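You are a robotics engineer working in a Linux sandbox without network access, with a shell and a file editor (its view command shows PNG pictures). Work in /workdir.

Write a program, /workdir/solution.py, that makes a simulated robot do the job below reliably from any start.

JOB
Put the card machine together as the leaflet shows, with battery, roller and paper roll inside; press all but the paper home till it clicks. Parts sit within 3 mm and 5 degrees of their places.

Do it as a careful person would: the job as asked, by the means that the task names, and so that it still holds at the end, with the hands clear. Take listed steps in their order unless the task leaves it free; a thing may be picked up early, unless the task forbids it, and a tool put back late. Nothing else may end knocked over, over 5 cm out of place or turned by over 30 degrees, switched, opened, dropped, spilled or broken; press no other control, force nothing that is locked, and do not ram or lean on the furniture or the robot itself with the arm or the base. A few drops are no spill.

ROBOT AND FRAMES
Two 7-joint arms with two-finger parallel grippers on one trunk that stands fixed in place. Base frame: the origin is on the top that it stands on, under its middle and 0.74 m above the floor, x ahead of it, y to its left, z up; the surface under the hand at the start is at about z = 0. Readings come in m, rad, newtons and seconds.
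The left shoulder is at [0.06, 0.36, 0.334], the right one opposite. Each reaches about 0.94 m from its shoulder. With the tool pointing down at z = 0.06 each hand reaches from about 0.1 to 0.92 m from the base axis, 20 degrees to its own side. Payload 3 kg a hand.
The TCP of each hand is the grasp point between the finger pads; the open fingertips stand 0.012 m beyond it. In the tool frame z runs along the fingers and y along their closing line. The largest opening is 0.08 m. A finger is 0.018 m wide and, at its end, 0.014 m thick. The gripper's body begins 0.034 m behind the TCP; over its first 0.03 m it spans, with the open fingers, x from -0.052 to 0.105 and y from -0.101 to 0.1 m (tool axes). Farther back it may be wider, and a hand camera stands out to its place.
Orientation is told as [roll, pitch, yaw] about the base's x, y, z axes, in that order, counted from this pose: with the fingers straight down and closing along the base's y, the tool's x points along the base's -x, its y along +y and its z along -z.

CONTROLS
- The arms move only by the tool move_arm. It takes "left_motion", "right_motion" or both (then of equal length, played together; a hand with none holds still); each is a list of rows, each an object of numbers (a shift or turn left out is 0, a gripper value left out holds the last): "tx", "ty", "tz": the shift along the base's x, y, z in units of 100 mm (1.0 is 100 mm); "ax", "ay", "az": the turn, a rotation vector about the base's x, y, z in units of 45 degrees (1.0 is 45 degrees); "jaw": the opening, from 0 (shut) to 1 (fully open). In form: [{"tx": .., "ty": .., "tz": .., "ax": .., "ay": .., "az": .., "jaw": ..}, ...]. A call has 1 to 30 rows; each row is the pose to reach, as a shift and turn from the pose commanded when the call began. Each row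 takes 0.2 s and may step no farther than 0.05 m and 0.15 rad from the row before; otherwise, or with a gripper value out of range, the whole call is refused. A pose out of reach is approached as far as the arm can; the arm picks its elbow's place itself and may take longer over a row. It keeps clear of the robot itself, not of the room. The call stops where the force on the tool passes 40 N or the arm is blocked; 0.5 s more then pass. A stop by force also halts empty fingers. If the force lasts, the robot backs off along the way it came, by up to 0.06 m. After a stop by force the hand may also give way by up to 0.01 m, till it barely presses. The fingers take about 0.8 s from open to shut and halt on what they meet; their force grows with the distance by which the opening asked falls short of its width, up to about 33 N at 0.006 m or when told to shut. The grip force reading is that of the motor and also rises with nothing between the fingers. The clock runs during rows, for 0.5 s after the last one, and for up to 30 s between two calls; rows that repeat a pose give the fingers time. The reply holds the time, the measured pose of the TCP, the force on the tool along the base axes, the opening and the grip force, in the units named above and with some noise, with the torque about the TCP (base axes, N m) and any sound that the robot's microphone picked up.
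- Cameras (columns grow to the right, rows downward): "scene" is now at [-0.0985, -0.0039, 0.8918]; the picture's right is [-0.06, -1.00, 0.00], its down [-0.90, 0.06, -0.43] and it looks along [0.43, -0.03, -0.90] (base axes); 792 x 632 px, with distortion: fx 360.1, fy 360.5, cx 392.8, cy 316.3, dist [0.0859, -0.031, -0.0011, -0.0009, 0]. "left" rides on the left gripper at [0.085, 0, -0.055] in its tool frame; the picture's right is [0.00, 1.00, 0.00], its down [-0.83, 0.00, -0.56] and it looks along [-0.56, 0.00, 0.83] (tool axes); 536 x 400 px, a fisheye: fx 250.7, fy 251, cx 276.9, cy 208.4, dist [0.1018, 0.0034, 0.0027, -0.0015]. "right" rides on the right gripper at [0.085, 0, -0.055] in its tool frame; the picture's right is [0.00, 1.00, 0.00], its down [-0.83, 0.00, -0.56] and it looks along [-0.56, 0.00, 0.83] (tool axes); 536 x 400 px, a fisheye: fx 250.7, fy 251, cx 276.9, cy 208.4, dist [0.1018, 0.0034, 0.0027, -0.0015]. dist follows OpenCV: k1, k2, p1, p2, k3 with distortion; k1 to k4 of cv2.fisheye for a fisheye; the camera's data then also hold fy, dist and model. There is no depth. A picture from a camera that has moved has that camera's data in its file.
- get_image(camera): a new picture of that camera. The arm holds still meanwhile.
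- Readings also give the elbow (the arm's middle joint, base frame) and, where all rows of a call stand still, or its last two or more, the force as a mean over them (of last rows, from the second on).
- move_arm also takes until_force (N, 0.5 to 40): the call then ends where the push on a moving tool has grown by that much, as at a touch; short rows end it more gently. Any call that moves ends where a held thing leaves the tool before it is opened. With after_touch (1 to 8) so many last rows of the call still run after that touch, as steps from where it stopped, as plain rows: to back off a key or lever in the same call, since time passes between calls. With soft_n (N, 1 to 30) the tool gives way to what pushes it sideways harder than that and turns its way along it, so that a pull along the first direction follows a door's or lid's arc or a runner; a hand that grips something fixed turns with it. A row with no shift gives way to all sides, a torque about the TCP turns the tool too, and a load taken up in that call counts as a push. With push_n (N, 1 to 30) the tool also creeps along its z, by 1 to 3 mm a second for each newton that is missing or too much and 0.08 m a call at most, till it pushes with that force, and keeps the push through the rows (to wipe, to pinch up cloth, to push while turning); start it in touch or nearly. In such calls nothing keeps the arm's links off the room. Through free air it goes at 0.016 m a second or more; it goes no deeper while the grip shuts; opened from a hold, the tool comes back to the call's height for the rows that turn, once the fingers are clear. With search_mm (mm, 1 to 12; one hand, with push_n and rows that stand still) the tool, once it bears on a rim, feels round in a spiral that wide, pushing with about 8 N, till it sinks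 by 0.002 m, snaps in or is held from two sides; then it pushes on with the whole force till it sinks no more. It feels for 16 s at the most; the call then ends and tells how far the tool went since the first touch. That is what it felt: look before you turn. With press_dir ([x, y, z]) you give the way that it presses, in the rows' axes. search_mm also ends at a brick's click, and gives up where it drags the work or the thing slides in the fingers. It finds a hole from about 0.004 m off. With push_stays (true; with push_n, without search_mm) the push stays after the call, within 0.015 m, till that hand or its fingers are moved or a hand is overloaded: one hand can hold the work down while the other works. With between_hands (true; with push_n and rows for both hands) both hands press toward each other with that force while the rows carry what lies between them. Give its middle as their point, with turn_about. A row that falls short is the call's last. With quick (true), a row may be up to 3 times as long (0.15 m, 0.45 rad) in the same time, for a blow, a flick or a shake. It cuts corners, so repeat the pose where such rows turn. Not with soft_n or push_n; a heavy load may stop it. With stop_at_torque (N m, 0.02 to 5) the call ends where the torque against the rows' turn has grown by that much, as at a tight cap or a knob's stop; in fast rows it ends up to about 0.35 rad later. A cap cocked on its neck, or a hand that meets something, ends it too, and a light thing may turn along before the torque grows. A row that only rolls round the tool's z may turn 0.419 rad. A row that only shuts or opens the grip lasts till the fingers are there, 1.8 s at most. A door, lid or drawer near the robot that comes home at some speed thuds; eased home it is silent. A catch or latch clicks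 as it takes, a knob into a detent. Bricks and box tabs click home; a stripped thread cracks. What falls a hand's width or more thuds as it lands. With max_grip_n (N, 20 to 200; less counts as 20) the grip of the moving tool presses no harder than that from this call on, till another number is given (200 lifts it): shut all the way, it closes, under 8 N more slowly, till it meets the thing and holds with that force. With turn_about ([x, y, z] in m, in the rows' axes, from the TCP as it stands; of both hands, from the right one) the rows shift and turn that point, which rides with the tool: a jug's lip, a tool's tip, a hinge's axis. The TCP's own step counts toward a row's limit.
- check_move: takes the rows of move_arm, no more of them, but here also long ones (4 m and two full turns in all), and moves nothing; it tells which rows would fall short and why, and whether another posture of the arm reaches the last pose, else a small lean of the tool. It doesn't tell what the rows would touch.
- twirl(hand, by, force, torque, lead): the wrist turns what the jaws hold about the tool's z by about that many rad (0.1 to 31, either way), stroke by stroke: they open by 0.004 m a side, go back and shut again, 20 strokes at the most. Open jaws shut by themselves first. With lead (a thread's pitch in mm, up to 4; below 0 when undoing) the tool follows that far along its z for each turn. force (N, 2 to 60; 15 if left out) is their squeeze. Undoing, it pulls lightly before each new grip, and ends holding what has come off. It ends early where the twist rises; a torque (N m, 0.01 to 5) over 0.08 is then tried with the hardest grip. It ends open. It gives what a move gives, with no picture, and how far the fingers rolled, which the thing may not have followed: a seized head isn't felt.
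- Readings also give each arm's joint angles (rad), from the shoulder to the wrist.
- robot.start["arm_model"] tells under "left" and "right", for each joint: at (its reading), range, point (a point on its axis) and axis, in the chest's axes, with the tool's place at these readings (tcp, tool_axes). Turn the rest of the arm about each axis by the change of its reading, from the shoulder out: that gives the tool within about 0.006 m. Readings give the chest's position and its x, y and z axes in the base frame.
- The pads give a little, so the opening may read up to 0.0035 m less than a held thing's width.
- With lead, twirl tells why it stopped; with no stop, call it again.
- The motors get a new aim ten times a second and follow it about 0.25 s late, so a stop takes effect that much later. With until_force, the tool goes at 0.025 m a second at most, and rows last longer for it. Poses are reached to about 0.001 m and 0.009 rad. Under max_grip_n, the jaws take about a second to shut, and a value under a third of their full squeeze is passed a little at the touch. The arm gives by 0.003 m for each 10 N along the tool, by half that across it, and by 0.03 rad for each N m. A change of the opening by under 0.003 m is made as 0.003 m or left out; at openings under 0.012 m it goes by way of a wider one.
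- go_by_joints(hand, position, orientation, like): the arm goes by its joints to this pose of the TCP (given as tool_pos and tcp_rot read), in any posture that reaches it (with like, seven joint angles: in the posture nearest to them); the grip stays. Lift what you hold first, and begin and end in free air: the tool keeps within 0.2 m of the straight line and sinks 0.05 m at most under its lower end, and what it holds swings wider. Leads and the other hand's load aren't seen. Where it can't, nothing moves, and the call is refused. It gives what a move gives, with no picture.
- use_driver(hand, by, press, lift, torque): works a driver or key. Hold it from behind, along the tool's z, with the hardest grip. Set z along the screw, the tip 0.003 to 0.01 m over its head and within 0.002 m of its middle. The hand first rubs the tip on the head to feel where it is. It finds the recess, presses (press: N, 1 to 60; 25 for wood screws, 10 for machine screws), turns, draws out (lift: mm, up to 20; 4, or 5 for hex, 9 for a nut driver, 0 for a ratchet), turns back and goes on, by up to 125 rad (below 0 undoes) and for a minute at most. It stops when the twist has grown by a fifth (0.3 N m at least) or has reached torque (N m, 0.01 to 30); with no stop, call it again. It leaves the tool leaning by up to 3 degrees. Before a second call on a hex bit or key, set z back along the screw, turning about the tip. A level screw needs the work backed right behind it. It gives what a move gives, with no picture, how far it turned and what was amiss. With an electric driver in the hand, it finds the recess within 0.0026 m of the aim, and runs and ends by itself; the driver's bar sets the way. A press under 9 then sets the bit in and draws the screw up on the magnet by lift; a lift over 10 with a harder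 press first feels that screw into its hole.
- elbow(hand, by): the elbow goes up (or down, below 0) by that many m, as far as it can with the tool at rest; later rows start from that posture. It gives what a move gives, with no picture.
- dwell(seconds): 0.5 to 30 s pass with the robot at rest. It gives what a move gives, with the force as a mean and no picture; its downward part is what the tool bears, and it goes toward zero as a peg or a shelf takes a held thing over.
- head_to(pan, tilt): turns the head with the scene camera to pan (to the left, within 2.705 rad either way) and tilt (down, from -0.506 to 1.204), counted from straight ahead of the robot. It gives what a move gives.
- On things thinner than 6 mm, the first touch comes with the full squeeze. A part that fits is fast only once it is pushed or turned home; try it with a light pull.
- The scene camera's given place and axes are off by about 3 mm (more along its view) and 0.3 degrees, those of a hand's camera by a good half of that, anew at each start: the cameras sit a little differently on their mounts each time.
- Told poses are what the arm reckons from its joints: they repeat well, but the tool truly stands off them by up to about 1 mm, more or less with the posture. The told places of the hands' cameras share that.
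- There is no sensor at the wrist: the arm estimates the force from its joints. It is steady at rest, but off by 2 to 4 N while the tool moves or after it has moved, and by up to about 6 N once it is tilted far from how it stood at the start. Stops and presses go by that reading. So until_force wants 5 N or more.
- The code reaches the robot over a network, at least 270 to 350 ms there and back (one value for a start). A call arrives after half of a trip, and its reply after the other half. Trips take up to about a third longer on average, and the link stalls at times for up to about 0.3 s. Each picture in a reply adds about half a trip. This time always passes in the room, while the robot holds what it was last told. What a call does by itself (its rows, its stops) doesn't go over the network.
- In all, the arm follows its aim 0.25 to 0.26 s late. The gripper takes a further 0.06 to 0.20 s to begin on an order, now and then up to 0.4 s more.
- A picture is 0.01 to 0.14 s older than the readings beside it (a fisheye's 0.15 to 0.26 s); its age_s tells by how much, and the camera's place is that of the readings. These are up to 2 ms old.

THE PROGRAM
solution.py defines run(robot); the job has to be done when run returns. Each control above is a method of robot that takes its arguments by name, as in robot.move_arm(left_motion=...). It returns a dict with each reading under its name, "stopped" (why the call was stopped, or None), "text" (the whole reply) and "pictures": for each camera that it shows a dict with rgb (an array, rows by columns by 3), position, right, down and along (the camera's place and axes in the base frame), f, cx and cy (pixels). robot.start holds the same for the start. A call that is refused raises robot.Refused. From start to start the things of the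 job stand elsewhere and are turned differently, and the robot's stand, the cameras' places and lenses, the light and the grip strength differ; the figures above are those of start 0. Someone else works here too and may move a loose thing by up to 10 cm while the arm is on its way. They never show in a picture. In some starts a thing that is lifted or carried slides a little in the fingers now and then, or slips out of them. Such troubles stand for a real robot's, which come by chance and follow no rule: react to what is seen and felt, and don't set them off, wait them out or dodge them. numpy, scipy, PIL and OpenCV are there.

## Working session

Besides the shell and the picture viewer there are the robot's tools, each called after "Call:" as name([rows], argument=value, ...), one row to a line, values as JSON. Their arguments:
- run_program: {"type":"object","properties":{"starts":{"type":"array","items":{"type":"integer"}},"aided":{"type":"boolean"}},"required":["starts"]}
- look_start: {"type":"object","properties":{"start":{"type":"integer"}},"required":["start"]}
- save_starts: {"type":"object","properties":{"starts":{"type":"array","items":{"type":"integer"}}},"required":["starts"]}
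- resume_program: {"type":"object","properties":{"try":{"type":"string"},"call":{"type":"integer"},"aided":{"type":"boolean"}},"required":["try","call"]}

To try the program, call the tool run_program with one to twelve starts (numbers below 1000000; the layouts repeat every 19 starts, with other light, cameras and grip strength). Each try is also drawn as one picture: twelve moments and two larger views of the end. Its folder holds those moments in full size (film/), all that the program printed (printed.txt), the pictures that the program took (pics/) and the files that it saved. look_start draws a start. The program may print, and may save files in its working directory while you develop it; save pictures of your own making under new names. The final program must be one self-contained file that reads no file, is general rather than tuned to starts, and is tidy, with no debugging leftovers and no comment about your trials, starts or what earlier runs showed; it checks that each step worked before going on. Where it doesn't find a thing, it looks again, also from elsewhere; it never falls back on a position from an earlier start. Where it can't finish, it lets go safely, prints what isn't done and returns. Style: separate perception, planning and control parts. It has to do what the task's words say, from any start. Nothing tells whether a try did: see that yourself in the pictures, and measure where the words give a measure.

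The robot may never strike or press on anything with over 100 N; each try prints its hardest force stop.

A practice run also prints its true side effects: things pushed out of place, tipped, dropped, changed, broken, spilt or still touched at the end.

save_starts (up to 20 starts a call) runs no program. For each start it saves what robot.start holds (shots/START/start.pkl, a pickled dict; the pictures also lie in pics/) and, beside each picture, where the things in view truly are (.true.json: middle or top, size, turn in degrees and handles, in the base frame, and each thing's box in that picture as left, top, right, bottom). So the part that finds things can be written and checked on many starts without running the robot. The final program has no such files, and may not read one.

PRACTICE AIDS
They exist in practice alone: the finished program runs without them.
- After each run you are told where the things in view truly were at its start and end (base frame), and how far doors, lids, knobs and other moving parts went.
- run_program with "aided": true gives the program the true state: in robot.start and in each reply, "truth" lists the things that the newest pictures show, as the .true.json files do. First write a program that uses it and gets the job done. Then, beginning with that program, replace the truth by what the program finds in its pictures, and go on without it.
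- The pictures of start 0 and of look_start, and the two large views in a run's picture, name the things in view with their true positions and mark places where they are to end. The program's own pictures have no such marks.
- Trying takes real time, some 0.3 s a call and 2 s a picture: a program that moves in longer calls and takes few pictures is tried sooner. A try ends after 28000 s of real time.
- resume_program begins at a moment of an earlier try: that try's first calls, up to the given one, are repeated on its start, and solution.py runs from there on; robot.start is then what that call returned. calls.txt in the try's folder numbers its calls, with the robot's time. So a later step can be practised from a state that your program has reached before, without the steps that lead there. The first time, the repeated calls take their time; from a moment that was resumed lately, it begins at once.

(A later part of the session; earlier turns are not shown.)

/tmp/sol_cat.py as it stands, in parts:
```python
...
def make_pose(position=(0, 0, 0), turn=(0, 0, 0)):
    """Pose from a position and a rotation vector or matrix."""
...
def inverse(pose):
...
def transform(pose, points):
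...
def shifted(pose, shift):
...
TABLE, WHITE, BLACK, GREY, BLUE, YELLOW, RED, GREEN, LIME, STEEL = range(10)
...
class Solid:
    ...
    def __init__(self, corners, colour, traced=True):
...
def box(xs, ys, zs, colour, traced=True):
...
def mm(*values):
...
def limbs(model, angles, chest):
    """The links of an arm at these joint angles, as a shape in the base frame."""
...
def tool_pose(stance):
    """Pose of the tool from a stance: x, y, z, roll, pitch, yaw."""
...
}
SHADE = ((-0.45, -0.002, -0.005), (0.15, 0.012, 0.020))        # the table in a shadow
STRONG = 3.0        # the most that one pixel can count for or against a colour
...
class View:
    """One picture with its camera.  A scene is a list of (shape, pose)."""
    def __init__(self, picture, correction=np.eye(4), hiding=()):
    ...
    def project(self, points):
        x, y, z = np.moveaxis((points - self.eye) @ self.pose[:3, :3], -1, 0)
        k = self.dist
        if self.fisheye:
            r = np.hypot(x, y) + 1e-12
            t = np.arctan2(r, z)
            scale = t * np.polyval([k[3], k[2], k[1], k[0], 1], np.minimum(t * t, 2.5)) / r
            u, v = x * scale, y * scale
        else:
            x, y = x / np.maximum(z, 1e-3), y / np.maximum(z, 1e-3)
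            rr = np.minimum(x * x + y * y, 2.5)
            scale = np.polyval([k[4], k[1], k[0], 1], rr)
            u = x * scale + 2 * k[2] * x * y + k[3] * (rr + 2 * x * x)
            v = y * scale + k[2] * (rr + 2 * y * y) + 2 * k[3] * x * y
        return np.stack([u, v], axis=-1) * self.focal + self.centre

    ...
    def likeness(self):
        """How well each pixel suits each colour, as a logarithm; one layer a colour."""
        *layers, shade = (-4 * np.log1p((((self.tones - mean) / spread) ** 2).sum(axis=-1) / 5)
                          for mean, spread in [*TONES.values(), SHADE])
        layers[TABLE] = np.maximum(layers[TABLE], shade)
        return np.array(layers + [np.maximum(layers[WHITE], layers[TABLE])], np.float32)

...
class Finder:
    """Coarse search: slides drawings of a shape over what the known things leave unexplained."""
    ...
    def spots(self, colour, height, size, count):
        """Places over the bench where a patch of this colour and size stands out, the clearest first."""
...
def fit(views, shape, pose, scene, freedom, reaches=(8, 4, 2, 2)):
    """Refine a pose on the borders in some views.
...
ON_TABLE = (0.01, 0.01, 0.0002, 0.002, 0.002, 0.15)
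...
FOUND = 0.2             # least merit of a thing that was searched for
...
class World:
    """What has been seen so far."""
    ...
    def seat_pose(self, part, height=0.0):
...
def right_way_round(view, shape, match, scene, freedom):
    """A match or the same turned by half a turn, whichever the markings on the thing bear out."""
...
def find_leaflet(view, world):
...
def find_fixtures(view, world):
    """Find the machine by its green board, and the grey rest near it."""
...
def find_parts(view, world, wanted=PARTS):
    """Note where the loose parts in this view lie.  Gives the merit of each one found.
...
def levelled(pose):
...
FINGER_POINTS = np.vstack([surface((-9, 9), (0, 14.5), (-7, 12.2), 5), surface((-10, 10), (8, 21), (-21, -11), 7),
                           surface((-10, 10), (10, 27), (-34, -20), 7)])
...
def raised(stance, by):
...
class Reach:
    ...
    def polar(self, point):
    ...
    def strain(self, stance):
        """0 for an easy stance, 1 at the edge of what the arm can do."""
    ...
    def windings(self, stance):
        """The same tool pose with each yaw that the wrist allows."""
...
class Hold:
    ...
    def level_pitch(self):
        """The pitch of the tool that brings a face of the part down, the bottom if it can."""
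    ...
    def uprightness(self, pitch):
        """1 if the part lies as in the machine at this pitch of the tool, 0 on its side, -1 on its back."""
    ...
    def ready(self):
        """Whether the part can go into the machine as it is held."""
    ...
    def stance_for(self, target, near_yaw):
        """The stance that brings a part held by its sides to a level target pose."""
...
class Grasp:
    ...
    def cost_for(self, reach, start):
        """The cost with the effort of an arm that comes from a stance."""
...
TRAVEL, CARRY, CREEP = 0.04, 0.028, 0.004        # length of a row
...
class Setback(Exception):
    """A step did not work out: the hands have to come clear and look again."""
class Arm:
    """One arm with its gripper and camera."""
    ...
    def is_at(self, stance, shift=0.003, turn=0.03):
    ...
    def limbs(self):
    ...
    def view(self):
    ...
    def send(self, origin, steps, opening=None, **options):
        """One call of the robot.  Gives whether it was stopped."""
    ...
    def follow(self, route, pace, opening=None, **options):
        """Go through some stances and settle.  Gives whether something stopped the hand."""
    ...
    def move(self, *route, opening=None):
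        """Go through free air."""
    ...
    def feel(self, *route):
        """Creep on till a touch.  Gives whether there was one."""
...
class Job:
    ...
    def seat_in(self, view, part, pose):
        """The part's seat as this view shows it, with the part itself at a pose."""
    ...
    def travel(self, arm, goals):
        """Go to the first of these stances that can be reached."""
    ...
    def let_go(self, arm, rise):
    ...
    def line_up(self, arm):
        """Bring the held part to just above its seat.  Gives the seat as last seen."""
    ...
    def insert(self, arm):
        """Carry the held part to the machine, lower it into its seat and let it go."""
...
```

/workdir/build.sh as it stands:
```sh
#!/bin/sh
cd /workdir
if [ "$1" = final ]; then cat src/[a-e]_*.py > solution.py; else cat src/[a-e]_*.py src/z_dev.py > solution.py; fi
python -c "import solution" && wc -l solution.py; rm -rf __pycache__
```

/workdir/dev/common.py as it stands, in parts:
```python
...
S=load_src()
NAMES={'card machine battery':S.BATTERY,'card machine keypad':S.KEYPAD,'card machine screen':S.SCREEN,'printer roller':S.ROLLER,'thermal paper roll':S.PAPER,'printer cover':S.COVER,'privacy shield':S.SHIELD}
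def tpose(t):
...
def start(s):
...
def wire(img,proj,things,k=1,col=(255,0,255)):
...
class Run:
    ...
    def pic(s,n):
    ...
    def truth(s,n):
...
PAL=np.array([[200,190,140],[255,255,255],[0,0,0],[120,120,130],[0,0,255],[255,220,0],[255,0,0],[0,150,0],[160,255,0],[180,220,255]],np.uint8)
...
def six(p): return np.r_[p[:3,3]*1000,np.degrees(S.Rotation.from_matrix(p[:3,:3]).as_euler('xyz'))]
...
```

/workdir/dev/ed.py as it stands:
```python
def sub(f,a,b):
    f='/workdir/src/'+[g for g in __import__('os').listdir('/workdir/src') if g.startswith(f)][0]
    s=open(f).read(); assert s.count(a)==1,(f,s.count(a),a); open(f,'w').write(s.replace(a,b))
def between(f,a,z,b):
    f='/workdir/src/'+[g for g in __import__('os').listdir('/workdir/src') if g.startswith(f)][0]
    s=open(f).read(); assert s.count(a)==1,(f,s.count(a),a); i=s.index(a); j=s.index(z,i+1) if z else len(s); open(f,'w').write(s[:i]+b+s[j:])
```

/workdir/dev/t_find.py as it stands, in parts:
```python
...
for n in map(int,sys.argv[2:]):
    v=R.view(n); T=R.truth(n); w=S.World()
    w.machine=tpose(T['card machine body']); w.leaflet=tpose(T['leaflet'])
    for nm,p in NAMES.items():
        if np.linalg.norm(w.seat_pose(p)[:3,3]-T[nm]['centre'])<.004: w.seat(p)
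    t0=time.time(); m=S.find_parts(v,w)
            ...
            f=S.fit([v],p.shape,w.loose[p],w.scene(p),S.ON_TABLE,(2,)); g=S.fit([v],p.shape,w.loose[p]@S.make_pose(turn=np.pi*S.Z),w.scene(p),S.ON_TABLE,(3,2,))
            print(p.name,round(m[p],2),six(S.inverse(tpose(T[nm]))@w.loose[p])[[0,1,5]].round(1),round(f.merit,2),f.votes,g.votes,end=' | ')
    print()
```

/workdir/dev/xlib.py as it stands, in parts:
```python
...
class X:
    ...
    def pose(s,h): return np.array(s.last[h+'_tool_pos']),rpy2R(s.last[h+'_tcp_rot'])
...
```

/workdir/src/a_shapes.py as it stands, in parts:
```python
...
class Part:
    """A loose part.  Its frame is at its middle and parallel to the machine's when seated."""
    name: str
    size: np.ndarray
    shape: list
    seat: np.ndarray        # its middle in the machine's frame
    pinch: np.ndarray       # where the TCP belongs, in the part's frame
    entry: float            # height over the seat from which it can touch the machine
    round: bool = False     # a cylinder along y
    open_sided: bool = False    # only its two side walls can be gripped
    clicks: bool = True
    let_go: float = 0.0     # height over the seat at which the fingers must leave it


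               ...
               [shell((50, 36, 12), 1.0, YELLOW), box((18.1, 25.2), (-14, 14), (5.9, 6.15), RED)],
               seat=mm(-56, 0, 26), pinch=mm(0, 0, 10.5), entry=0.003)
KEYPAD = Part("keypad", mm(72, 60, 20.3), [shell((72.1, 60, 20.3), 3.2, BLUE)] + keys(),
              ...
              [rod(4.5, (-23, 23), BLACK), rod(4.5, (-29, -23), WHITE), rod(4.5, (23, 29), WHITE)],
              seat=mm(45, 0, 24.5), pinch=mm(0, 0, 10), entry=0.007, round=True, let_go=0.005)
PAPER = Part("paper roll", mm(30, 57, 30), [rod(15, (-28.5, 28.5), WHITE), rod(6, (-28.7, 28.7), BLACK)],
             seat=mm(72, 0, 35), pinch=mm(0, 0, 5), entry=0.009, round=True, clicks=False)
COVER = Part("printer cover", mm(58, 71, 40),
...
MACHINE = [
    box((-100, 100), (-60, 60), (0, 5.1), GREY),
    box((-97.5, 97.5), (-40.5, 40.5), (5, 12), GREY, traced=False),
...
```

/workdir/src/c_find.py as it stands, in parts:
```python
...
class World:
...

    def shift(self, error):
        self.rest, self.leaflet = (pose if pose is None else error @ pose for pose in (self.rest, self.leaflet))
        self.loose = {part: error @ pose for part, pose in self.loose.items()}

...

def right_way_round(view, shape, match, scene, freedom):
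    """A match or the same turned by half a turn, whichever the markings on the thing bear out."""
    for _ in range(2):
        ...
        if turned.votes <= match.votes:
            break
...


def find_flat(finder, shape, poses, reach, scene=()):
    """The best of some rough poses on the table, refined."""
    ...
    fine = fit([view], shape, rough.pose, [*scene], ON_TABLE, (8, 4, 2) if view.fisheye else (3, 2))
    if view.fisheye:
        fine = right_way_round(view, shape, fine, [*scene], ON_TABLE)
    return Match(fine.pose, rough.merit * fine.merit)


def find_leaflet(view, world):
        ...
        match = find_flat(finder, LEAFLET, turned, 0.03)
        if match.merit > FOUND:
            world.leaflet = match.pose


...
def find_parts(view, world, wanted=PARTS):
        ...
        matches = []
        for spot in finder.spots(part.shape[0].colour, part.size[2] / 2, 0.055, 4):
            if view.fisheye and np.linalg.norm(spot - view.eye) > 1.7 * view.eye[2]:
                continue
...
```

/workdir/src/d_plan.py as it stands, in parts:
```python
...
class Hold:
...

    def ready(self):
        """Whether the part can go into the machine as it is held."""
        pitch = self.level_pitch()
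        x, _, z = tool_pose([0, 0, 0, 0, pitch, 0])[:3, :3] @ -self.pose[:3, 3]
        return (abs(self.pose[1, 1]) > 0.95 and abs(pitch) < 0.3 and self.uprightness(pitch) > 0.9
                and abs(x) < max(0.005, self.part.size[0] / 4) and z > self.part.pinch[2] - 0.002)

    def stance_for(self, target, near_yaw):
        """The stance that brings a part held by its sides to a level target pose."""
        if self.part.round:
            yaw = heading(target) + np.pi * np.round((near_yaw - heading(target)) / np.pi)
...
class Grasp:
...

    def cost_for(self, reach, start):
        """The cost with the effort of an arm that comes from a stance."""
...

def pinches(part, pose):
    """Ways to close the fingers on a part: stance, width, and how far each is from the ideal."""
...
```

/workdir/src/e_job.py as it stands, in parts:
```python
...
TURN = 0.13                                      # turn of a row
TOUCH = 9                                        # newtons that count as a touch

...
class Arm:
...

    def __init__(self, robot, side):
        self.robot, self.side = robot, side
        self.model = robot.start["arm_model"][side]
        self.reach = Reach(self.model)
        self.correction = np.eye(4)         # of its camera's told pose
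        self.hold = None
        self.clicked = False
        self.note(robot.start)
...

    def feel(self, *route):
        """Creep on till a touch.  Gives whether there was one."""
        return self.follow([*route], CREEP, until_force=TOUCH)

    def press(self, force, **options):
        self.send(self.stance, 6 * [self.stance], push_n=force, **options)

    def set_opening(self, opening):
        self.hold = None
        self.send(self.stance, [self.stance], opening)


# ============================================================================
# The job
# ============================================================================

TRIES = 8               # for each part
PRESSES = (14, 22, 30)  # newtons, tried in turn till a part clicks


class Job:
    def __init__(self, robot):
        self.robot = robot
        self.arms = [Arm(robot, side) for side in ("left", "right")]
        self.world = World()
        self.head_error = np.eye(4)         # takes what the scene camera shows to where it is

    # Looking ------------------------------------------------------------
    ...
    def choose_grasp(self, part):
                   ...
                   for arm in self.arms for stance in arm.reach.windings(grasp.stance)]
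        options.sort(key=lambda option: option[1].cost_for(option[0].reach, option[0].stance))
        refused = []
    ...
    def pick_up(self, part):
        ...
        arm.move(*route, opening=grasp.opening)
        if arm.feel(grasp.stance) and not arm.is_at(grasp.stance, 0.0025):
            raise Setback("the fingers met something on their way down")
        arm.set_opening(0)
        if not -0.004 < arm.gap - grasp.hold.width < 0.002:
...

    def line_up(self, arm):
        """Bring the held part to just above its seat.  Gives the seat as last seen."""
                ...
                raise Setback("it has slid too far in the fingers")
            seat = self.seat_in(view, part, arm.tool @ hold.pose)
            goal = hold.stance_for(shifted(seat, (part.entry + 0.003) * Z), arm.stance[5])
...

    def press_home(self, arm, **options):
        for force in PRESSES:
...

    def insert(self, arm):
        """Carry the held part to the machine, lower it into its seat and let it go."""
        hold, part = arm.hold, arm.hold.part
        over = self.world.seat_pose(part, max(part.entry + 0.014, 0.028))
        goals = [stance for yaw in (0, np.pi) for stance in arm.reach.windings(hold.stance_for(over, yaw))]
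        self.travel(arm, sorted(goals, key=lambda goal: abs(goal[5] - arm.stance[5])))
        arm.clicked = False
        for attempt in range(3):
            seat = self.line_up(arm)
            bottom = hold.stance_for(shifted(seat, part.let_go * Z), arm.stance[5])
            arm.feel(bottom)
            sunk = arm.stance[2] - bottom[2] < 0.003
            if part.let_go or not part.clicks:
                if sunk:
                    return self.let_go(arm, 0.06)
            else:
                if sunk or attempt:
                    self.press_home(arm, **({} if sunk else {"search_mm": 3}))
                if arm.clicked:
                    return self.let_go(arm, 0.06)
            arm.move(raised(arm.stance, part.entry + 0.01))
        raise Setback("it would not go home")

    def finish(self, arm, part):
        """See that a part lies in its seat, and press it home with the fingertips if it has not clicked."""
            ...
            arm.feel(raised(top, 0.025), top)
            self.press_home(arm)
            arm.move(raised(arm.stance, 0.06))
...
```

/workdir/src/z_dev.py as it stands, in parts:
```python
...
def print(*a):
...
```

```bash
cd /workdir/dev && python - <<'E'
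from ed import *
sub('a','box((-100, 100), (-60, 60), (0, 5.1), GREY)','box((-100, 100), (-60, 60), (1, 5.1), GREY)')
sub('a','''    let_go: float = 0.0 ''','''    floor: float = 0.017    # how high over the table the fingertips meet the machine
    let_go: float = 0.0 ''')
sub('a','pinch=mm(0, 0, 10.5), entry=0.003)','pinch=mm(0, 0, 11), entry=0.003, floor=0.0233)')
sub('a','entry=0.007, round=True, let_go=0.005)','entry=0.007, round=True, floor=0.025, let_go=0.005)')
sub('a','round=True, clicks=False)','round=True, floor=0.025, clicks=False)')
between('d','    def ready(self)','    def stance_for','''    def ready(self):
        """Whether the part can go into the machine as it is held."""
        part, pitch = self.part, self.level_pitch()
        tool = tool_pose([0, 0, 0, 0, pitch, 0])
        middle = transform(tool, self.pose[:3, 3])
        fingertips = part.seat[2] + part.let_go + transform(tool, FINGER_POINTS)[:, 2].min() - middle[2]
        return (abs(self.pose[1, 1]) > 0.95 and abs(pitch) < 0.3 and self.uprightness(pitch) > 0.9
                and abs(middle[0]) < max(0.005, part.size[0] / 4) and fingertips > part.floor)

''')
between('c','def right_way_round','def find_flat','''def right_way_round(view, shape, match, scene):
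    """A match, or the same turned by half a turn if the fine markings on the thing clearly say so."""
    turned = fit([view], shape, match.pose @ make_pose(turn=np.pi * Z), scene, ON_TABLE, (3, 2))
    again = fit([view], shape, turned.pose @ make_pose(turn=np.pi * Z), scene, ON_TABLE, (3, 2))
    match = max(match, again, key=lambda match: match.votes)
    return turned if turned.votes > 1.25 * match.votes + 10 else match


''')
sub('c','right_way_round(view, shape, fine, [*scene], ON_TABLE)','right_way_round(view, shape, fine, [*scene])')
sub('c','''    if view.fisheye:
        fine = right''','''    if view.fisheye and fine.merit > FOUND:
        fine = right''')
sub('c','''        for spot in finder.spots(part.shape[0].colour, part.size[2] / 2, 0.055, 4):
''','''        for spot in finder.spots(part.shape[0].colour, part.size[2] / 2, np.sqrt(part.size[0] * part.size[1]), 4):
''')
sub('c','''    def shift(self, error):''','''    def drop(self, part, pose):
        """Expect a part on the table below the pose from which it fell."""
        self.loose[part] = shifted(levelled(pose), part.size[2] / 2 * Z)

    def shift(self, error):''')
sub('e','TOUCH = 9                                        # newtons that count as a touch','TOUCHES = (9, 13, 20)                            # newtons that count as a touch, tried in turn')
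sub('e','''    def __init__(self, robot, side):
        self.robot, self.side = robot, side
''','''    def __init__(self, robot, side, on_slip):
        self.robot, self.side, self.on_slip = robot, side, on_slip
''')
sub('e','''            self.hold = None
            raise Setback("it slipped''','''            self.on_slip(self.hold.part, self.tool @ self.hold.pose)
            self.hold = None
            raise Setback("it slipped''')
sub('e','''        self.arms = [Arm(robot, side) for side in ("left", "right")]
        self.world = World()
''','''        self.world = World()
        self.arms = [Arm(robot, side, self.world.drop) for side in ("left", "right")]
''')
between('e','    def feel(self','    def set_opening','''    def feel(self, *route):
        """Creep on till a touch.  The force reading is rough, so a touch on the way counts only if it recurs."""
        for force in TOUCHES:
            before = self.stance
            if not self.follow([*route], CREEP, until_force=force) or self.is_at(route[-1]):
                return
            if force > TOUCHES[0] and self.is_at(before, 0.002):
                return
            route = route[-1:]

    def press_home(self):
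        """Press harder and harder till a click."""
        for force in PRESSES:
            if not self.clicked:
                self.send(self.stance, 6 * [self.stance], push_n=force)

''')
sub('e','''PRESSES = (14, 22, 30)  # newtons, tried in turn till a part clicks
''','')
sub('e','''count as a touch, tried in turn
''','''count as a touch, tried in turn
PRESSES = (14, 22, 30)                           # newtons to press a part home, tried in turn
''')
between('e','    def press_home(self, arm','    def finish','''    def insert(self, arm):
        """Carry the held part to the machine, lower it into its seat and let it go."""
        hold, part = arm.hold, arm.hold.part
        over = self.world.seat_pose(part, max(part.entry + 0.014, 0.028))
        goals = [stance for yaw in (0, np.pi) for stance in arm.reach.windings(hold.stance_for(over, yaw))]
        self.travel(arm, sorted(goals, key=lambda goal: abs(goal[5] - arm.stance[5])))
        arm.clicked = False
        for aside in mm((0, 0, 0), (-1, 0, 0), (1, 0, 0)):
            seat = self.line_up(arm, aside)
            bottom = hold.stance_for(shifted(seat, part.let_go * Z), arm.stance[5])
            arm.feel(bottom)
            if arm.stance[2] - bottom[2] < 0.003:
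                if part.let_go or not part.clicks:
                    return self.let_go(arm, 0.06)
                arm.press_home()
            if arm.clicked:
                return self.let_go(arm, 0.06)
            arm.move(raised(arm.stance, part.entry + 0.01))
        raise Setback("it would not go home")

''')
sub('e','def line_up(self, arm):','def line_up(self, arm, aside):')
sub('e','seat = self.seat_in(view, part, arm.tool @ hold.pose)','seat = shifted(self.seat_in(view, part, arm.tool @ hold.pose), aside)')
sub('e','self.press_home(arm)','arm.press_home()')
sub('e','''        if arm.feel(grasp.stance) and not arm.is_at(grasp.stance, 0.0025):
''','''        arm.feel(grasp.stance)
        if not arm.is_at(grasp.stance):
''')
sub('e','option[1].cost_for(option[0].reach, option[0].stance))','option[1].cost_for(option[0].reach, option[0].stance, seat))')
sub('e','''        options.sort(key''','''        seat = self.world.seat_pose(part)[:3, 3]
        options.sort(key''')
between('d','    def cost_for','def pinches','''    def cost_for(self, reach, start, seat):
        """The cost with the effort of an arm that comes from a stance and goes on to a seat."""
        way = self.hover - start
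        cramp = max(0, 0.44 - reach.polar(seat)[0])         # a folded arm feels forces badly
        return self.cost + 2 * reach.strain(self.stance) + 2 * np.linalg.norm(way[:3]) + 0.2 * abs(way[5]) + 15 * cramp


''')
E
sed -i "s/w=S.World()$/w=world_at(R,n,False)/; /w.machine=tpose/d; /if np.linalg.norm(w.seat_pose/d" t_find.py && python - <<'E'
s=open('/workdir/dev/t_find.py').read()
s=s.replace("    for nm,p in NAMES.items():\n    t0","    t0").replace("print(p.name,","print(p.name[:5],")
open('/workdir/dev/t_find.py','w').write(s)
E
python t_find.py 006 0 29 55 115 164 185 278; python t_find.py 007_start7 0 97 114 197 297; python t_find.py 007_start2 0 209; python t_find.py 007_start3 0 53 77 136 232
```

```text
0 4.0 batte 0.75 [ 2.5 -1.3 -1.2] 0.84 37 15 | keypa 0.34 [-1.  -1.  -0.4] 0.73 69 9 | scree 0.57 [ 2.  -0.7 -0.4] 0.92 68 25 | paper 0.68 [ -1.5  -1.9 175.2] 0.86 37 37 | print 0.53 [-2.5 -4.7  0.1] 0.92 59 55 | priva 0.4 [ 2.1 -1.7  1.1] 0.99 103 20 | 
29 1.5 batte 0.93 [-0.5  0.4 -0.7] 0.99 134 73 | print 0.66 [ 0.2 -0.4 -0.2] 0.85 160 116 | 
55 2.7 keypa 0.43 [ 0.1 -0.7  0.1] 0.92 385 121 | scree 0.54 [ 0.9  0.7 -0.7] 1.0 53 35 | paper 0.49 [  0.3   0.  179.6] 0.96 98 98 | 
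115 1.6 rolle 0.66 [  -1.5   -0.2 -179.1] 0.97 84 82 | paper 0.5 [ -1.6   1.1 179.8] 0.89 62 62 | 
164 0.6 print 0.75 [-0.3 -0.2 -0.1] 0.99 230 90 | 
185 0.6 print 0.73 [0.2 0.2 0.5] 0.98 227 91 | 
278 0.8 priva 0.56 [-0.7 -0.7 -0.2] 0.9 185 -75 | 
0 3.9 batte 0.76 [-0.7 -5.1 -0. ] 0.82 45 25 | keypa 0.22 [ 1.7 -4.8 -1.5] 0.66 52 -4 | scree 0.58 [ 5.   0.6 -0.8] 0.87 69 7 | rolle 0.31 [-1.3  5.5 -1.7] 0.91 43 42 | paper 0.89 [-0.5  4.9  2. ] 0.98 51 51 | print 0.69 [ 2.8 -4.5  0.6] 0.91 77 87 | priva 0.64 [-0.4  5.5  0.2] 0.99 137 20 | 
97 1.3 batte 0.77 [-0.2  0.2 -0.3] 0.81 72 81 | 
114 1.1 batte 0.8 [-0.1  0.5  0.1] 0.84 78 62 | 
197 2.0 rolle 0.46 [-0.4  3.7 -0.3] 0.8 44 44 | paper 0.51 [0.3 1.1 0.3] 0.83 48 48 | 
297 1.1 print 0.53 [-4.4  0.8 -4.6] 0.61 48 -88 | priva 0.86 [-1.  -0.9  0.3] 1.0 99 -23 | 
0 4.6 batte 0.95 [-2.2 -2.4  3.2] 1.0 54 26 | keypa 0.44 [0.9 2.7 2. ] 0.87 76 6 | scree 0.54 [-2.1 -3.4 -0.2] 0.85 72 7 | rolle 0.22 [   1.8    2.7 -178.7] 0.89 34 37 | paper 0.57 [ -1.8   2.9 178.6] 0.71 20 20 | print 0.44 [3.8 0.8 0.8] 0.81 48 50 | priva 0.62 [0.2 4.5 1.4] 1.0 120 13 | 
209 1.8 rolle 0.71 [-0.2  0.3 -0.3] 0.91 77 71 | 
0 4.6 batte 0.95 [-3.1 -7.5  0.9] 1.0 56 20 | keypa 0.33 [ 0.5 -6.3  1.8] 0.81 96 25 | scree 0.69 [ 7.9 -7.2 -3.1] 0.94 67 33 | paper 0.78 [  0.9 -10.   -0. ] 0.91 44 48 | print 0.47 [ 9.4  8.5 -5.2] 0.84 50 47 | priva 0.64 [-9.3  5.  -0.2] 1.0 110 -5 | 
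53 4.7 keypa 0.35 [ 0.6 -6.3  1.8] 0.82 100 27 | scree 0.73 [ 8.1 -7.2 -3.2] 0.97 73 35 | paper 0.83 [  0.9 -10.   -0.1] 0.89 41 45 | print 0.53 [  9.7   8.5 174.5] 0.88 55 62 | priva 0.63 [-9.1  4.9 -0.5] 1.0 77 -5 | 
77 4.9 keypa 0.39 [ 5.  -5.9  0.6] 0.75 82 4 | scree 0.73 [ 8.1 -7.2 -3. ] 0.97 73 35 | rolle 0.2 [   2.6    8.6 -175.8] 0.89 37 36 | paper 0.79 [  1.1 -10.1  -0.2] 0.92 45 45 | print 0.55 [  9.7   8.5 174.4] 0.9 59 62 | priva 0.41 [-8.5  5.  -1.4] 1.0 54 -8 | 
136 3.2 rolle 0.24 [   2.7   10.  -175.3] 0.85 32 31 | paper 0.8 [  0.9 -10.1   0.1] 0.89 42 44 | print 0.53 [ 10.4   8.7 173.6] 0.82 47 62 | priva 0.5 [-9.1  5.  -0.5] 1.0 65 -4 | 
232 0.8 priva 0.67 [0.2 0.  0.4] 0.94 210 -68 | 
```

```bash
cd /workdir/dev && python - <<'E'
from ed import *
sub('b','''        layers[TABLE] = np.maximum(layers[TABLE], shade)
''','''        if self.fisheye:
            layers[TABLE] = np.maximum(layers[TABLE], shade)
''')
sub('b','# the table in a shadow',"# the table in a hand's shadow")
E
cat > t_scene.py <<'E'
from common import *
for s in map(int,sys.argv[1:]):
    st,T=start(s); T={t['name']:t for t in T}
    v=S.View(st['pictures']['scene'],hiding=[(S.limbs(st['arm_model'][h],st[h+'_joint angles'],st['chest position']),np.eye(4)) for h in('left','right')])
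    w=S.World(); S.find_leaflet(v,w); S.find_fixtures(v,w); m=S.find_parts(v,w); o=[]
    for nm,p in NAMES.items():
        if p in m: e=six(S.inverse(tpose(T[nm]))@w.loose[p]) if nm in T else np.full(6,999); o.append(f'{p.name[-4:]} {m[p]:.2f} {np.hypot(*e[:2]):.0f}/{e[5]:.0f}')
        else: o.append(f'{p.name[-4:]} '+('MISS' if nm in T else 'hid'))
    print(s,[int(x is not None) for x in(w.leaflet,w.machine,w.rest)],' | '.join(o))
E
export OMP_NUM_THREADS=1; (python t_scene.py 0 1 2 3 4 5 6 7 8 9 > /tmp/a.txt & python t_scene.py 10 11 12 13 14 15 16 17 18 > /tmp/b.txt; wait; cat /tmp/a.txt /tmp/b.txt)
```

```text
0 [1, 1, 1] tery 0.70 6/-2 | ypad 0.32 4/2 | reen 0.73 4/-1 | ller 0.51 4/179 | roll 0.76 3/176 | over 0.75 3/-1 | ield 0.83 4/0
1 [1, 1, 1] tery 0.82 3/-1 | ypad 0.38 1/-0 | reen 0.60 2/-0 | ller 0.39 3/174 | roll 0.70 2/175 | over 0.63 5/-0 | ield 0.56 3/1
2 [1, 1, 1] tery 0.93 3/3 | ypad 0.49 3/2 | reen 0.55 4/-0 | ller 0.47 3/-179 | roll 0.61 3/179 | over 0.51 4/1 | ield 0.76 5/1
3 [0, 1, 1] tery 0.93 8/1 | ypad 0.35 6/2 | reen 0.70 11/-3 | ller MISS | roll 0.78 10/0 | over 0.57 13/-5 | ield 0.79 11/-0
4 [1, 1, 1] tery 0.62 8/5 | ypad 0.45 6/1 | reen 0.51 7/1 | ller 0.60 6/-1 | roll 0.65 8/4 | over 0.70 9/0 | ield 0.81 9/-0
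5 [1, 1, 1] tery 0.89 2/-0 | ypad 0.36 3/0 | reen 0.54 3/0 | ller 0.39 3/-0 | roll 0.66 4/176 | over 0.63 4/1 | ield 0.56 3/0
6 [1, 1, 1] tery 0.88 9/-0 | ypad 0.40 10/1 | reen 0.59 8/2 | ller 0.52 8/176 | roll 0.69 6/4 | over 0.75 7/-0 | ield 0.81 6/-0
7 [1, 1, 1] tery 0.72 5/-0 | ypad 0.26 5/-2 | reen 0.58 5/-1 | ller 0.56 5/-2 | roll 0.90 5/2 | over 0.74 5/1 | ield 0.84 5/0
8 [1, 1, 1] tery 0.92 3/1 | ypad 0.34 3/0 | reen 0.70 4/3 | ller 0.44 2/1 | roll 0.67 3/-2 | over 0.52 3/-3 | ield 0.69 3/3
9 [1, 1, 1] tery 0.92 3/1 | ypad 0.34 1/-1 | reen 0.64 3/-1 | ller 0.42 2/175 | roll 0.59 4/-8 | over 0.73 4/3 | ield 0.82 4/0
10 [1, 1, 1] tery 0.87 2/0 | ypad 0.42 2/-4 | reen 0.61 3/-0 | ller 0.52 3/1 | roll 0.66 4/4 | over 0.66 4/5 | ield 0.77 4/-2
11 [1, 1, 1] tery MISS | ypad 0.41 10/1 | reen 0.60 11/3 | ller 0.41 9/-172 | roll 0.83 13/-0 | over 0.58 16/-1 | ield 0.81 14/-0
12 [1, 1, 1] tery 0.89 3/1 | ypad 0.37 2/-1 | reen 0.46 3/2 | ller 0.41 4/-0 | roll 0.54 4/-174 | over 0.66 3/-4 | ield 0.52 3/-1
13 [1, 1, 1] tery 0.79 3/-2 | ypad 0.35 5/-1 | reen 0.63 4/2 | ller 0.54 4/-1 | roll 0.88 5/-178 | over 0.77 3/-2 | ield 0.86 5/1
14 [1, 1, 1] tery 0.91 6/-2 | ypad 0.33 5/1 | reen 0.68 6/0 | ller 0.61 9/-2 | roll 0.90 7/3 | over 0.74 9/3 | ield 0.73 8/0
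15 [1, 1, 1] tery 0.85 4/-4 | ypad 0.32 6/-1 | reen 0.57 7/2 | ller 0.33 5/-178 | roll 0.58 4/-175 | over 0.60 3/1 | ield 0.63 4/-1
16 [1, 1, 1] tery 0.94 4/3 | ypad 0.33 4/-1 | reen 0.64 5/1 | ller 0.43 6/179 | roll 0.84 4/0 | over 0.63 5/2 | ield 0.43 5/-2
17 [1, 1, 1] tery 0.97 8/4 | ypad 0.35 5/0 | reen 0.69 7/2 | ller 0.39 8/-3 | roll 0.48 4/-179 | over 0.58 5/-2 | ield 0.81 3/0
18 [1, 1, 1] tery 0.57 6/13 | ypad 0.30 5/-1 | reen 0.55 6/-2 | ller 0.50 6/1 | roll 0.77 7/6 | over 0.77 7/-3 | ield 0.82 6/0
```

```bash
cd /workdir/dev && python - <<'E'
from common import *
R=Run('007_start3'); ims=[]
old=S.fit
def fit(*a,**k):
    m=old(*a,**k); print('   fit',six(a[2])[[0,1,5]].round(),'->',six(m.pose)[[0,1,5]].round(),round(m.merit,2),m.votes); global last; last=m.pose; return m
ob=S.Finder.best
def best(s,shape,*a,**k):
    m=ob(s,shape,*a,**k); print(' rough',six(m.pose)[[0,1,5]].round(),round(m.merit,2)); return m
S.fit=fit; S.Finder.best=best
for n in (0,53):
    v=R.view(n); w=S.World(); last=np.eye(4); S.find_leaflet(v,w); print(six(tpose(R.truth(0)['leaflet'])))
    im=cv2.resize(R.pic(n)[1]['rgb'],None,fx=2,fy=2,interpolation=cv2.INTER_CUBIC); wire(im,v.project,[(S.LEAFLET,last)],2)
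    ims.append(np.hstack([im[200:760,480:1120],cv2.resize(PAL[v.likeness[:10].argmax(0)],None,fx=2,fy=2,interpolation=0)[200:760,480:1120]]))
cv2.imwrite('../v/a.png',ims[0][...,::-1])
E
```

```text
 rough [574. -73.   4.] 0.31
 rough [574. -73.   4.] 0.31
   fit [574. -73.   4.] -> [576. -78.   4.] 0.63 65
[558.74 -75.73   0.     0.     0.     4.  ]
 rough [576. -75.   4.] 0.32
 rough [576. -75.   4.] 0.32
   fit [576. -75.   4.] -> [576. -73.   4.] 0.53 20
[558.74 -75.73   0.     0.     0.     4.  ]
```

View /workdir/v/a.png

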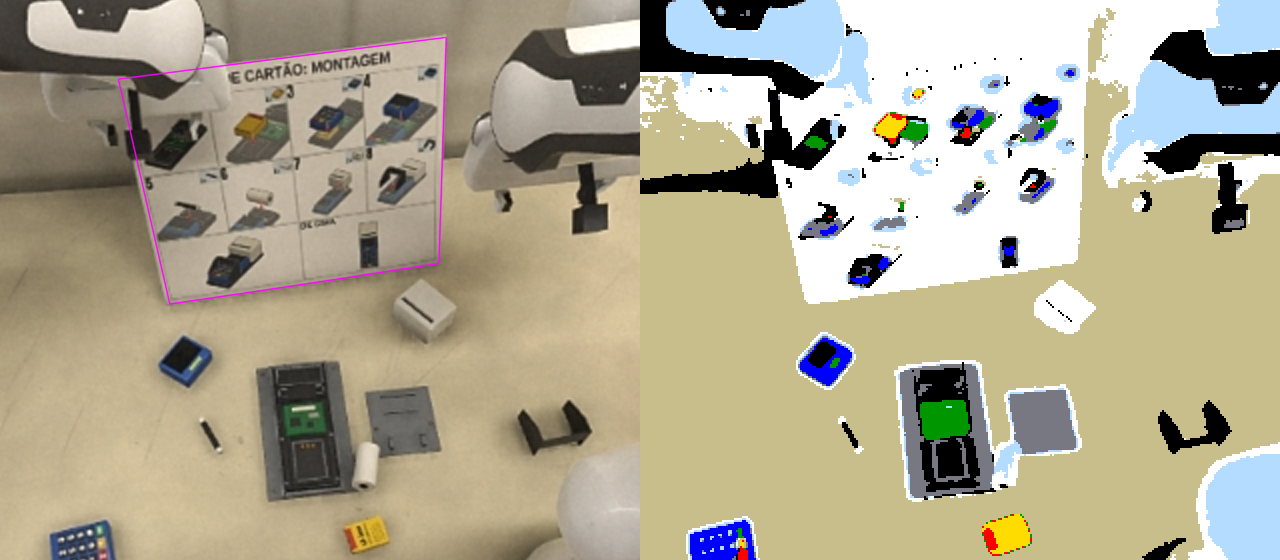

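```bash
cd /workdir/dev && python - <<'E'
from ed import *
sub('c','''        if match.merit > FOUND:
            world.leaflet''','''        if match.merit > FOUND / 3:         # most of it shows beyond the bench, where nothing counts
            world.leaflet''')
E
python t_scene.py 3; cd .. && ./build.sh
```

```text
3 [1, 1, 1] tery 0.93 8/1 | ypad 0.35 6/2 | reen 0.70 11/-3 | ller 0.38 9/-176 | roll 0.78 10/0 | over 0.57 13/-5 | ield 0.79 11/-0
1544 solution.py
```

Call:
run_program(starts=[2,4,5,6,9,10,12,13,14,15,16,17], aided=true)

```text
start 2: the program ran to its end; ended at 497 s after 220 calls; force stops 0; side effects: none; picture: runs/008_start2/film.png
truly, at the start (base frame, m): thermal paper roll middle [0.462, 0.023, 0.015], turned 136.0 degrees; card machine battery middle [0.248, 0.262, 0.006], turned 53.0 degrees; card machine keypad middle [0.286, 0.445, 0.011], turned -140.0 degrees; card machine screen middle [0.371, 0.275, 0.01], turned 44.0 degrees; printer roller middle [0.466, -0.082, 0.004], turned -152.0 degrees; printer cover middle [0.411, -0.206, 0.02], turned -93.0 degrees; privacy shield middle [0.269, -0.181, 0.022], turned -172.0 degrees; leaflet middle [0.653, 0.061, 0.133], turned -90.0 degrees; card machine body middle [0.321, 0.1, 0.017], turned -90.0 degrees
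truly, at the end (base frame, m): thermal paper roll middle [0.392, 0.1, 0.035], turned 90.0 degrees; card machine keypad middle [0.265, 0.101, 0.027], turned -90.0 degrees; card machine screen middle [0.328, 0.101, 0.026], turned -90.0 degrees; printer roller middle [0.367, 0.101, 0.025], turned -90.0 degrees; printer cover middle [0.384, 0.101, 0.036], turned -90.0 degrees; privacy shield middle [0.269, 0.101, 0.038], turned -90.0 degrees
The card machine is together.
cpu 84 calls 220

start 4: the program ran to its end; ended at 646 s after 491 calls; force stops 0; side effects: none; picture: runs/008_start4/film.png
truly, at the start (base frame, m): thermal paper roll middle [0.213, -0.272, 0.015], turned 24.0 degrees; card machine battery middle [0.387, 0.294, 0.006], turned 143.0 degrees; card machine keypad middle [0.09, 0.208, 0.011], turned 25.0 degrees; card machine screen middle [0.244, 0.183, 0.01], turned 179.0 degrees; printer roller middle [0.138, 0.082, 0.004], turned 62.0 degrees; printer cover middle [0.477, 0.087, 0.02], turned -29.0 degrees; privacy shield middle [0.472, -0.064, 0.022], turned -64.0 degrees; leaflet middle [0.657, 0.093, 0.133], turned -87.0 degrees; card machine body middle [0.321, 0.05, 0.017], turned -90.0 degrees
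truly, at the end (base frame, m): thermal paper roll middle [0.097, -0.274, 0.015], turned -47.0 degrees; card machine keypad middle [0.265, 0.051, 0.027], turned -90.0 degrees; card machine screen middle [0.328, 0.051, 0.026], turned -90.0 degrees; printer roller middle [0.366, 0.05, 0.025], turned 90.0 degrees; printer cover middle [0.477, 0.087, 0.02], turned -29.0 degrees; privacy shield middle [0.472, -0.064, 0.022], turned -64.0 degrees
The paper roll: the fingers did not close on it squarely.
The paper roll: no hand can get at it.
The paper roll: no hand can get at it.
The paper roll: no hand can get at it.
Not done: paper roll, printer cover, privacy shield.
cpu 109 calls 491

start 5: the program ran to its end; ended at 605 s after 477 calls; force stops 0; side effects: none; picture: runs/008_start5/film.png
truly, at the start (base frame, m): thermal paper roll middle [0.418, -0.045, 0.015], turned -146.0 degrees; card machine battery middle [0.1, 0.103, 0.006], turned -45.0 degrees; card machine keypad middle [0.185, 0.259, 0.011], turned -46.0 degrees; card machine screen middle [0.306, 0.281, 0.01], turned 135.0 degrees; printer roller middle [0.444, 0.117, 0.004], turned -15.0 degrees; printer cover middle [0.312, -0.252, 0.02], turned 159.0 degrees; privacy shield middle [0.138, -0.082, 0.022], turned 73.0 degrees; leaflet middle [0.614, -0.026, 0.133], turned -92.0 degrees
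truly, at the end (base frame, m): thermal paper roll middle [0.418, -0.045, 0.015], turned -146.0 degrees; card machine battery middle [0.215, 0.05, 0.026], turned -90.0 degrees; card machine keypad middle [0.181, 0.22, 0.011], turned -48.0 degrees; card machine screen middle [0.306, 0.281, 0.01], turned 135.0 degrees; printer roller middle [0.444, 0.117, 0.004], turned -15.0 degrees; printer cover middle [0.312, -0.252, 0.02], turned 159.0 degrees; privacy shield middle [0.138, -0.082, 0.022], turned 73.0 degrees
The keypad: the arm fell short.
Parking the right arm: the arm fell short.
Parking the right arm: the arm fell short.
Parking the right arm: the arm fell short.
Not done: keypad, screen, roller, paper roll, printer cover, privacy shield.
cpu 108 calls 477

start 6: the program ran to its end; ended at 513 s after 241 calls; force stops 0; side effects: none; picture: runs/008_start6/film.png
truly, at the start (base frame, m): thermal paper roll middle [0.181, -0.062, 0.015], turned -80.0 degrees; card machine battery middle [0.497, 0.028, 0.006], turned -74.0 degrees; card machine keypad middle [0.402, 0.269, 0.011], turned -123.0 degrees; card machine screen middle [0.145, 0.173, 0.01], turned -7.0 degrees; printer roller middle [0.497, -0.075, 0.004], turned -114.0 degrees; printer cover middle [0.385, -0.218, 0.02], turned 31.0 degrees; privacy shield middle [0.188, -0.218, 0.022], turned -106.0 degrees; leaflet middle [0.649, -0.073, 0.133], turned -90.0 degrees; card machine body middle [0.321, 0.05, 0.017], turned -90.0 degrees
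truly, at the end (base frame, m): card machine keypad middle [0.265, 0.05, 0.027], turned -90.0 degrees; card machine screen middle [0.328, 0.05, 0.026], turned -90.0 degrees; printer cover middle [0.384, 0.05, 0.036], turned -90.0 degrees; privacy shield middle [0.269, 0.05, 0.038], turned -90.0 degrees
The printer cover: it could not be lined up with its seat.
The card machine is together.
cpu 84 calls 241

start 9: the program ran to its end; ended at 455 s after 206 calls; force stops 0; side effects: none; picture: runs/008_start9/film.png
truly, at the start (base frame, m): thermal paper roll middle [0.163, -0.102, 0.015], turned -66.0 degrees; card machine battery middle [0.499, 0.193, 0.006], turned -165.0 degrees; card machine keypad middle [0.323, 0.23, 0.011], turned -177.0 degrees; card machine screen middle [0.401, 0.064, 0.01], turned 167.0 degrees; printer roller middle [0.273, 0.073, 0.004], turned -158.0 degrees; printer cover middle [0.464, -0.173, 0.02], turned -81.0 degrees; privacy shield middle [0.316, -0.311, 0.022], turned -165.0 degrees; leaflet middle [0.646, -0.091, 0.133], turned -92.0 degrees; card machine body middle [0.321, -0.05, 0.017], turned -90.0 degrees
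truly, at the end (base frame, m): card machine keypad middle [0.265, -0.051, 0.027], turned -90.0 degrees; card machine screen middle [0.328, -0.051, 0.026], turned -90.0 degrees; printer cover middle [0.384, -0.051, 0.036], turned -90.0 degrees; privacy shield middle [0.269, -0.051, 0.038], turned -90.0 degrees; wall charger pack middle [0.398, 0.965, 0.053], turned -87.0 degrees
The card machine is together.
cpu 70 calls 206

start 10: the program ran to its end; ended at 535 s after 204 calls; force stops 0; side effects: none; picture: runs/008_start10/film.png
truly, at the start (base frame, m): thermal paper roll middle [0.138, -0.23, 0.015], turned 25.0 degrees; card machine battery middle [0.288, 0.049, 0.006], turned -90.0 degrees; card machine keypad middle [0.477, -0.04, 0.011], turned -37.0 degrees; card machine screen middle [0.386, 0.112, 0.01], turned -150.0 degrees; printer roller middle [0.211, -0.22, 0.004], turned 43.0 degrees; printer cover middle [0.467, -0.233, 0.02], turned -82.0 degrees; privacy shield middle [0.456, -0.364, 0.022], turned -39.0 degrees; leaflet middle [0.649, -0.233, 0.133], turned -90.0 degrees; card machine body middle [0.321, -0.1, 0.017], turned -90.0 degrees
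truly, at the end (base frame, m): thermal paper roll middle [0.138, -0.23, 0.015], turned 25.0 degrees; card machine keypad middle [0.265, -0.1, 0.027], turned -90.0 degrees; card machine screen middle [0.328, -0.1, 0.026], turned -90.0 degrees; printer roller middle [0.367, -0.1, 0.025], turned 91.0 degrees; printer cover middle [0.467, -0.233, 0.02], turned -82.0 degrees; privacy shield middle [0.456, -0.364, 0.022], turned -39.0 degrees; wall charger pack middle [0.398, 0.915, 0.053], turned -87.0 degrees
The paper roll: it is not where it was.
The paper roll: it is not where it was.
The paper roll: it is not where it was.
The paper roll: it is not where it was.
The paper roll: it is not where it was.
The paper roll: it is not where it was.
The paper roll: it is not where it was.
The paper roll: it is not where it was.
Not done: paper roll, printer cover, privacy shield.
cpu 99 calls 204

start 12: the program ran to its end; ended at 526 s after 230 calls; force stops 0; side effects: none; picture: runs/008_start12/film.png
truly, at the start (base frame, m): thermal paper roll middle [0.445, -0.135, 0.015], turned 99.0 degrees; card machine battery middle [0.344, 0.243, 0.006], turned 74.0 degrees; card machine keypad middle [0.43, 0.091, 0.011], turned 18.0 degrees; card machine screen middle [0.285, 0.138, 0.01], turned 178.0 degrees; printer roller middle [0.526, -0.279, 0.004], turned -45.0 degrees; printer cover middle [0.291, -0.335, 0.02], turned -38.0 degrees; privacy shield middle [0.078, -0.161, 0.022], turned -39.0 degrees; leaflet middle [0.591, 0.065, 0.133], turned -91.0 degrees
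truly, at the end (base frame, m): card machine keypad middle [0.215, -0.001, 0.027], turned -90.0 degrees; card machine screen middle [0.278, -0.001, 0.026], turned -90.0 degrees; printer cover middle [0.334, -0.001, 0.036], turned -90.0 degrees; privacy shield middle [0.219, -0.001, 0.038], turned -90.0 degrees
The card machine is together.
cpu 80 calls 230

start 13: the program ran to its end; ended at 407 s after 154 calls; force stops 0; side effects: none; picture: runs/008_start13/film.png
truly, at the start (base frame, m): thermal paper roll middle [0.299, 0.256, 0.015], turned -122.0 degrees; card machine battery middle [0.13, 0.123, 0.006], turned 110.0 degrees; card machine keypad middle [0.49, 0.08, 0.011], turned -55.0 degrees; card machine screen middle [0.207, 0.229, 0.01], turned -80.0 degrees; printer roller middle [0.313, -0.184, 0.004], turned 78.0 degrees; printer cover middle [0.131, -0.189, 0.02], turned -158.0 degrees; privacy shield middle [0.54, -0.177, 0.022], turned -50.0 degrees; leaflet middle [0.666, 0.115, 0.133], turned -92.0 degrees
truly, at the end (base frame, m): thermal paper roll middle [0.299, 0.256, 0.015], turned -122.0 degrees; card machine battery middle [0.265, 0.05, 0.026], turned -90.0 degrees; card machine keypad middle [0.265, 0.05, 0.027], turned -90.0 degrees; card machine screen middle [0.328, 0.05, 0.026], turned -90.0 degrees; printer roller middle [0.313, -0.184, 0.004], turned 78.0 degrees; printer cover middle [0.131, -0.189, 0.02], turned -158.0 degrees; privacy shield middle [0.54, -0.177, 0.022], turned -50.0 degrees
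The roller: it is not where it was.
The roller: it is not where it was.
The roller: it is not where it was.
The roller: it is not where it was.
The roller: it is not where it was.
The roller: it is not where it was.
The roller: it is not where it was.
The roller: it is not where it was.
Not done: roller, paper roll, printer cover, privacy shield.
cpu 91 calls 154

start 14: the program ran to its end; ended at 520 s after 197 calls; force stops 0; side effects: none; picture: runs/008_start14/film.png
truly, at the start (base frame, m): thermal paper roll middle [0.169, -0.038, 0.015], turned -94.0 degrees; card machine battery middle [0.471, -0.086, 0.006], turned 154.0 degrees; card machine keypad middle [0.294, 0.176, 0.011], turned 38.0 degrees; card machine screen middle [0.37, 0.067, 0.01], turned -75.0 degrees; printer roller middle [0.394, -0.433, 0.004], turned -57.0 degrees; printer cover middle [0.45, -0.317, 0.02], turned -113.0 degrees; privacy shield middle [0.154, -0.232, 0.022], turned -109.0 degrees; leaflet middle [0.646, -0.103, 0.133], turned -86.0 degrees; card machine body middle [0.321, -0.1, 0.017], turned -90.0 degrees
truly, at the end (base frame, m): thermal paper roll middle [0.169, -0.038, 0.015], turned -94.0 degrees; card machine keypad middle [0.265, -0.1, 0.027], turned -90.0 degrees; card machine screen middle [0.328, -0.1, 0.026], turned -90.0 degrees; printer roller middle [0.367, -0.101, 0.025], turned -90.0 degrees; printer cover middle [0.45, -0.317, 0.02], turned -113.0 degrees; privacy shield middle [0.154, -0.232, 0.022], turned -109.0 degrees; wall charger pack middle [0.398, 0.915, 0.053], turned -87.0 degrees
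The paper roll: it is not where it was.
The paper roll: it is not where it was.
The paper roll: it is not where it was.
The paper roll: it is not where it was.
The paper roll: it is not where it was.
The paper roll: it is not where it was.
The paper roll: it is not where it was.
The paper roll: it is not where it was.
Not done: paper roll, printer cover, privacy shield.
cpu 107 calls 197

start 15: the program ran to its end; ended at 687 s after 310 calls; force stops 0; side effects: none; picture: runs/008_start15/film.png
truly, at the start (base frame, m): thermal paper roll middle [0.21, -0.297, 0.015], turned 86.0 degrees; card machine battery middle [0.125, -0.052, 0.006], turned -143.0 degrees; card machine keypad middle [0.256, 0.206, 0.011], turned 110.0 degrees; card machine screen middle [0.403, 0.236, 0.01], turned 72.0 degrees; printer roller middle [0.439, -0.148, 0.004], turned -153.0 degrees; printer cover middle [0.254, -0.188, 0.02], turned -79.0 degrees; privacy shield middle [0.452, -0.225, 0.022], turned 36.0 degrees; leaflet middle [0.613, 0.114, 0.133], turned -99.0 degrees; card machine body middle [0.321, 0.05, 0.017], turned -90.0 degrees
truly, at the end (base frame, m): thermal paper roll middle [0.21, -0.297, 0.015], turned 86.0 degrees; card machine keypad middle [0.266, 0.051, 0.027], turned -90.0 degrees; card machine screen middle [0.329, 0.05, 0.026], turned -90.0 degrees; printer roller middle [0.367, 0.05, 0.025], turned 90.0 degrees; printer cover middle [0.254, -0.188, 0.02], turned -79.0 degrees; privacy shield middle [0.452, -0.225, 0.022], turned 36.0 degrees
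The keypad: the fingers did not close on it squarely.
The paper roll: it is not where it was.
The paper roll: it is not where it was.
The paper roll: it is not where it was.
The paper roll: it is not where it was.
The paper roll: it is not where it was.
The paper roll: it is not where it was.
The paper roll: it is not where it was.
The paper roll: it is not where it was.
Not done: paper roll, printer cover, privacy shield.
cpu 113 calls 310

start 16: the program ran to its end; ended at 577 s after 322 calls; force stops 0; side effects: none; picture: runs/008_start16/film.png
truly, at the start (base frame, m): thermal paper roll middle [0.101, -0.213, 0.015], turned 30.0 degrees; card machine battery middle [0.271, 0.172, 0.006], turned -154.0 degrees; card machine keypad middle [0.232, 0.298, 0.011], turned 166.0 degrees; card machine screen middle [0.379, 0.195, 0.01], turned -1.0 degrees; printer roller middle [0.46, -0.275, 0.004], turned 91.0 degrees; printer cover middle [0.444, 0.042, 0.02], turned -108.0 degrees; privacy shield middle [0.322, -0.244, 0.022], turned 51.0 degrees; leaflet middle [0.611, 0.051, 0.133], turned -91.0 degrees; card machine body middle [0.271, 0.0, 0.017], turned -90.0 degrees
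truly, at the end (base frame, m): card machine keypad middle [0.215, 0.0, 0.027], turned -90.0 degrees; card machine screen middle [0.278, 0.0, 0.026], turned -90.0 degrees; printer cover middle [0.334, -0.001, 0.036], turned -90.0 degrees; privacy shield middle [0.219, 0.0, 0.038], turned -90.0 degrees
The keypad: the fingers met something on their way down.
Parking the right arm: the arm fell short.
The keypad: the arm fell short.
The card machine is together.
cpu 90 calls 322

start 17: the program ran to its end; ended at 609 s after 255 calls; force stops 0; side effects: none; picture: runs/008_start17/film.png
truly, at the start (base frame, m): thermal paper roll middle [0.175, 0.15, 0.015], turned -106.0 degrees; card machine battery middle [0.374, 0.338, 0.006], turned -142.0 degrees; card machine keypad middle [0.195, 0.273, 0.011], turned 79.0 degrees; card machine screen middle [0.466, -0.136, 0.01], turned 176.0 degrees; printer roller middle [0.273, 0.224, 0.004], turned 51.0 degrees; printer cover middle [0.347, -0.216, 0.02], turned 169.0 degrees; privacy shield middle [0.127, -0.151, 0.022], turned -90.0 degrees; leaflet middle [0.618, 0.151, 0.133], turned -105.0 degrees; card machine body middle [0.321, 0.05, 0.017], turned -90.0 degrees
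truly, at the end (base frame, m): card machine keypad middle [0.265, 0.05, 0.027], turned -90.0 degrees; card machine screen middle [0.328, 0.05, 0.026], turned -90.0 degrees; printer cover middle [0.384, 0.05, 0.036], turned -90.0 degrees; privacy shield middle [0.269, 0.05, 0.038], turned -90.0 degrees
The roller: the fingers did not close on it squarely.
The paper roll: it slipped out of the fingers.
The printer cover: it slipped out of the fingers.
The card machine is together.
cpu 98 calls 255
```

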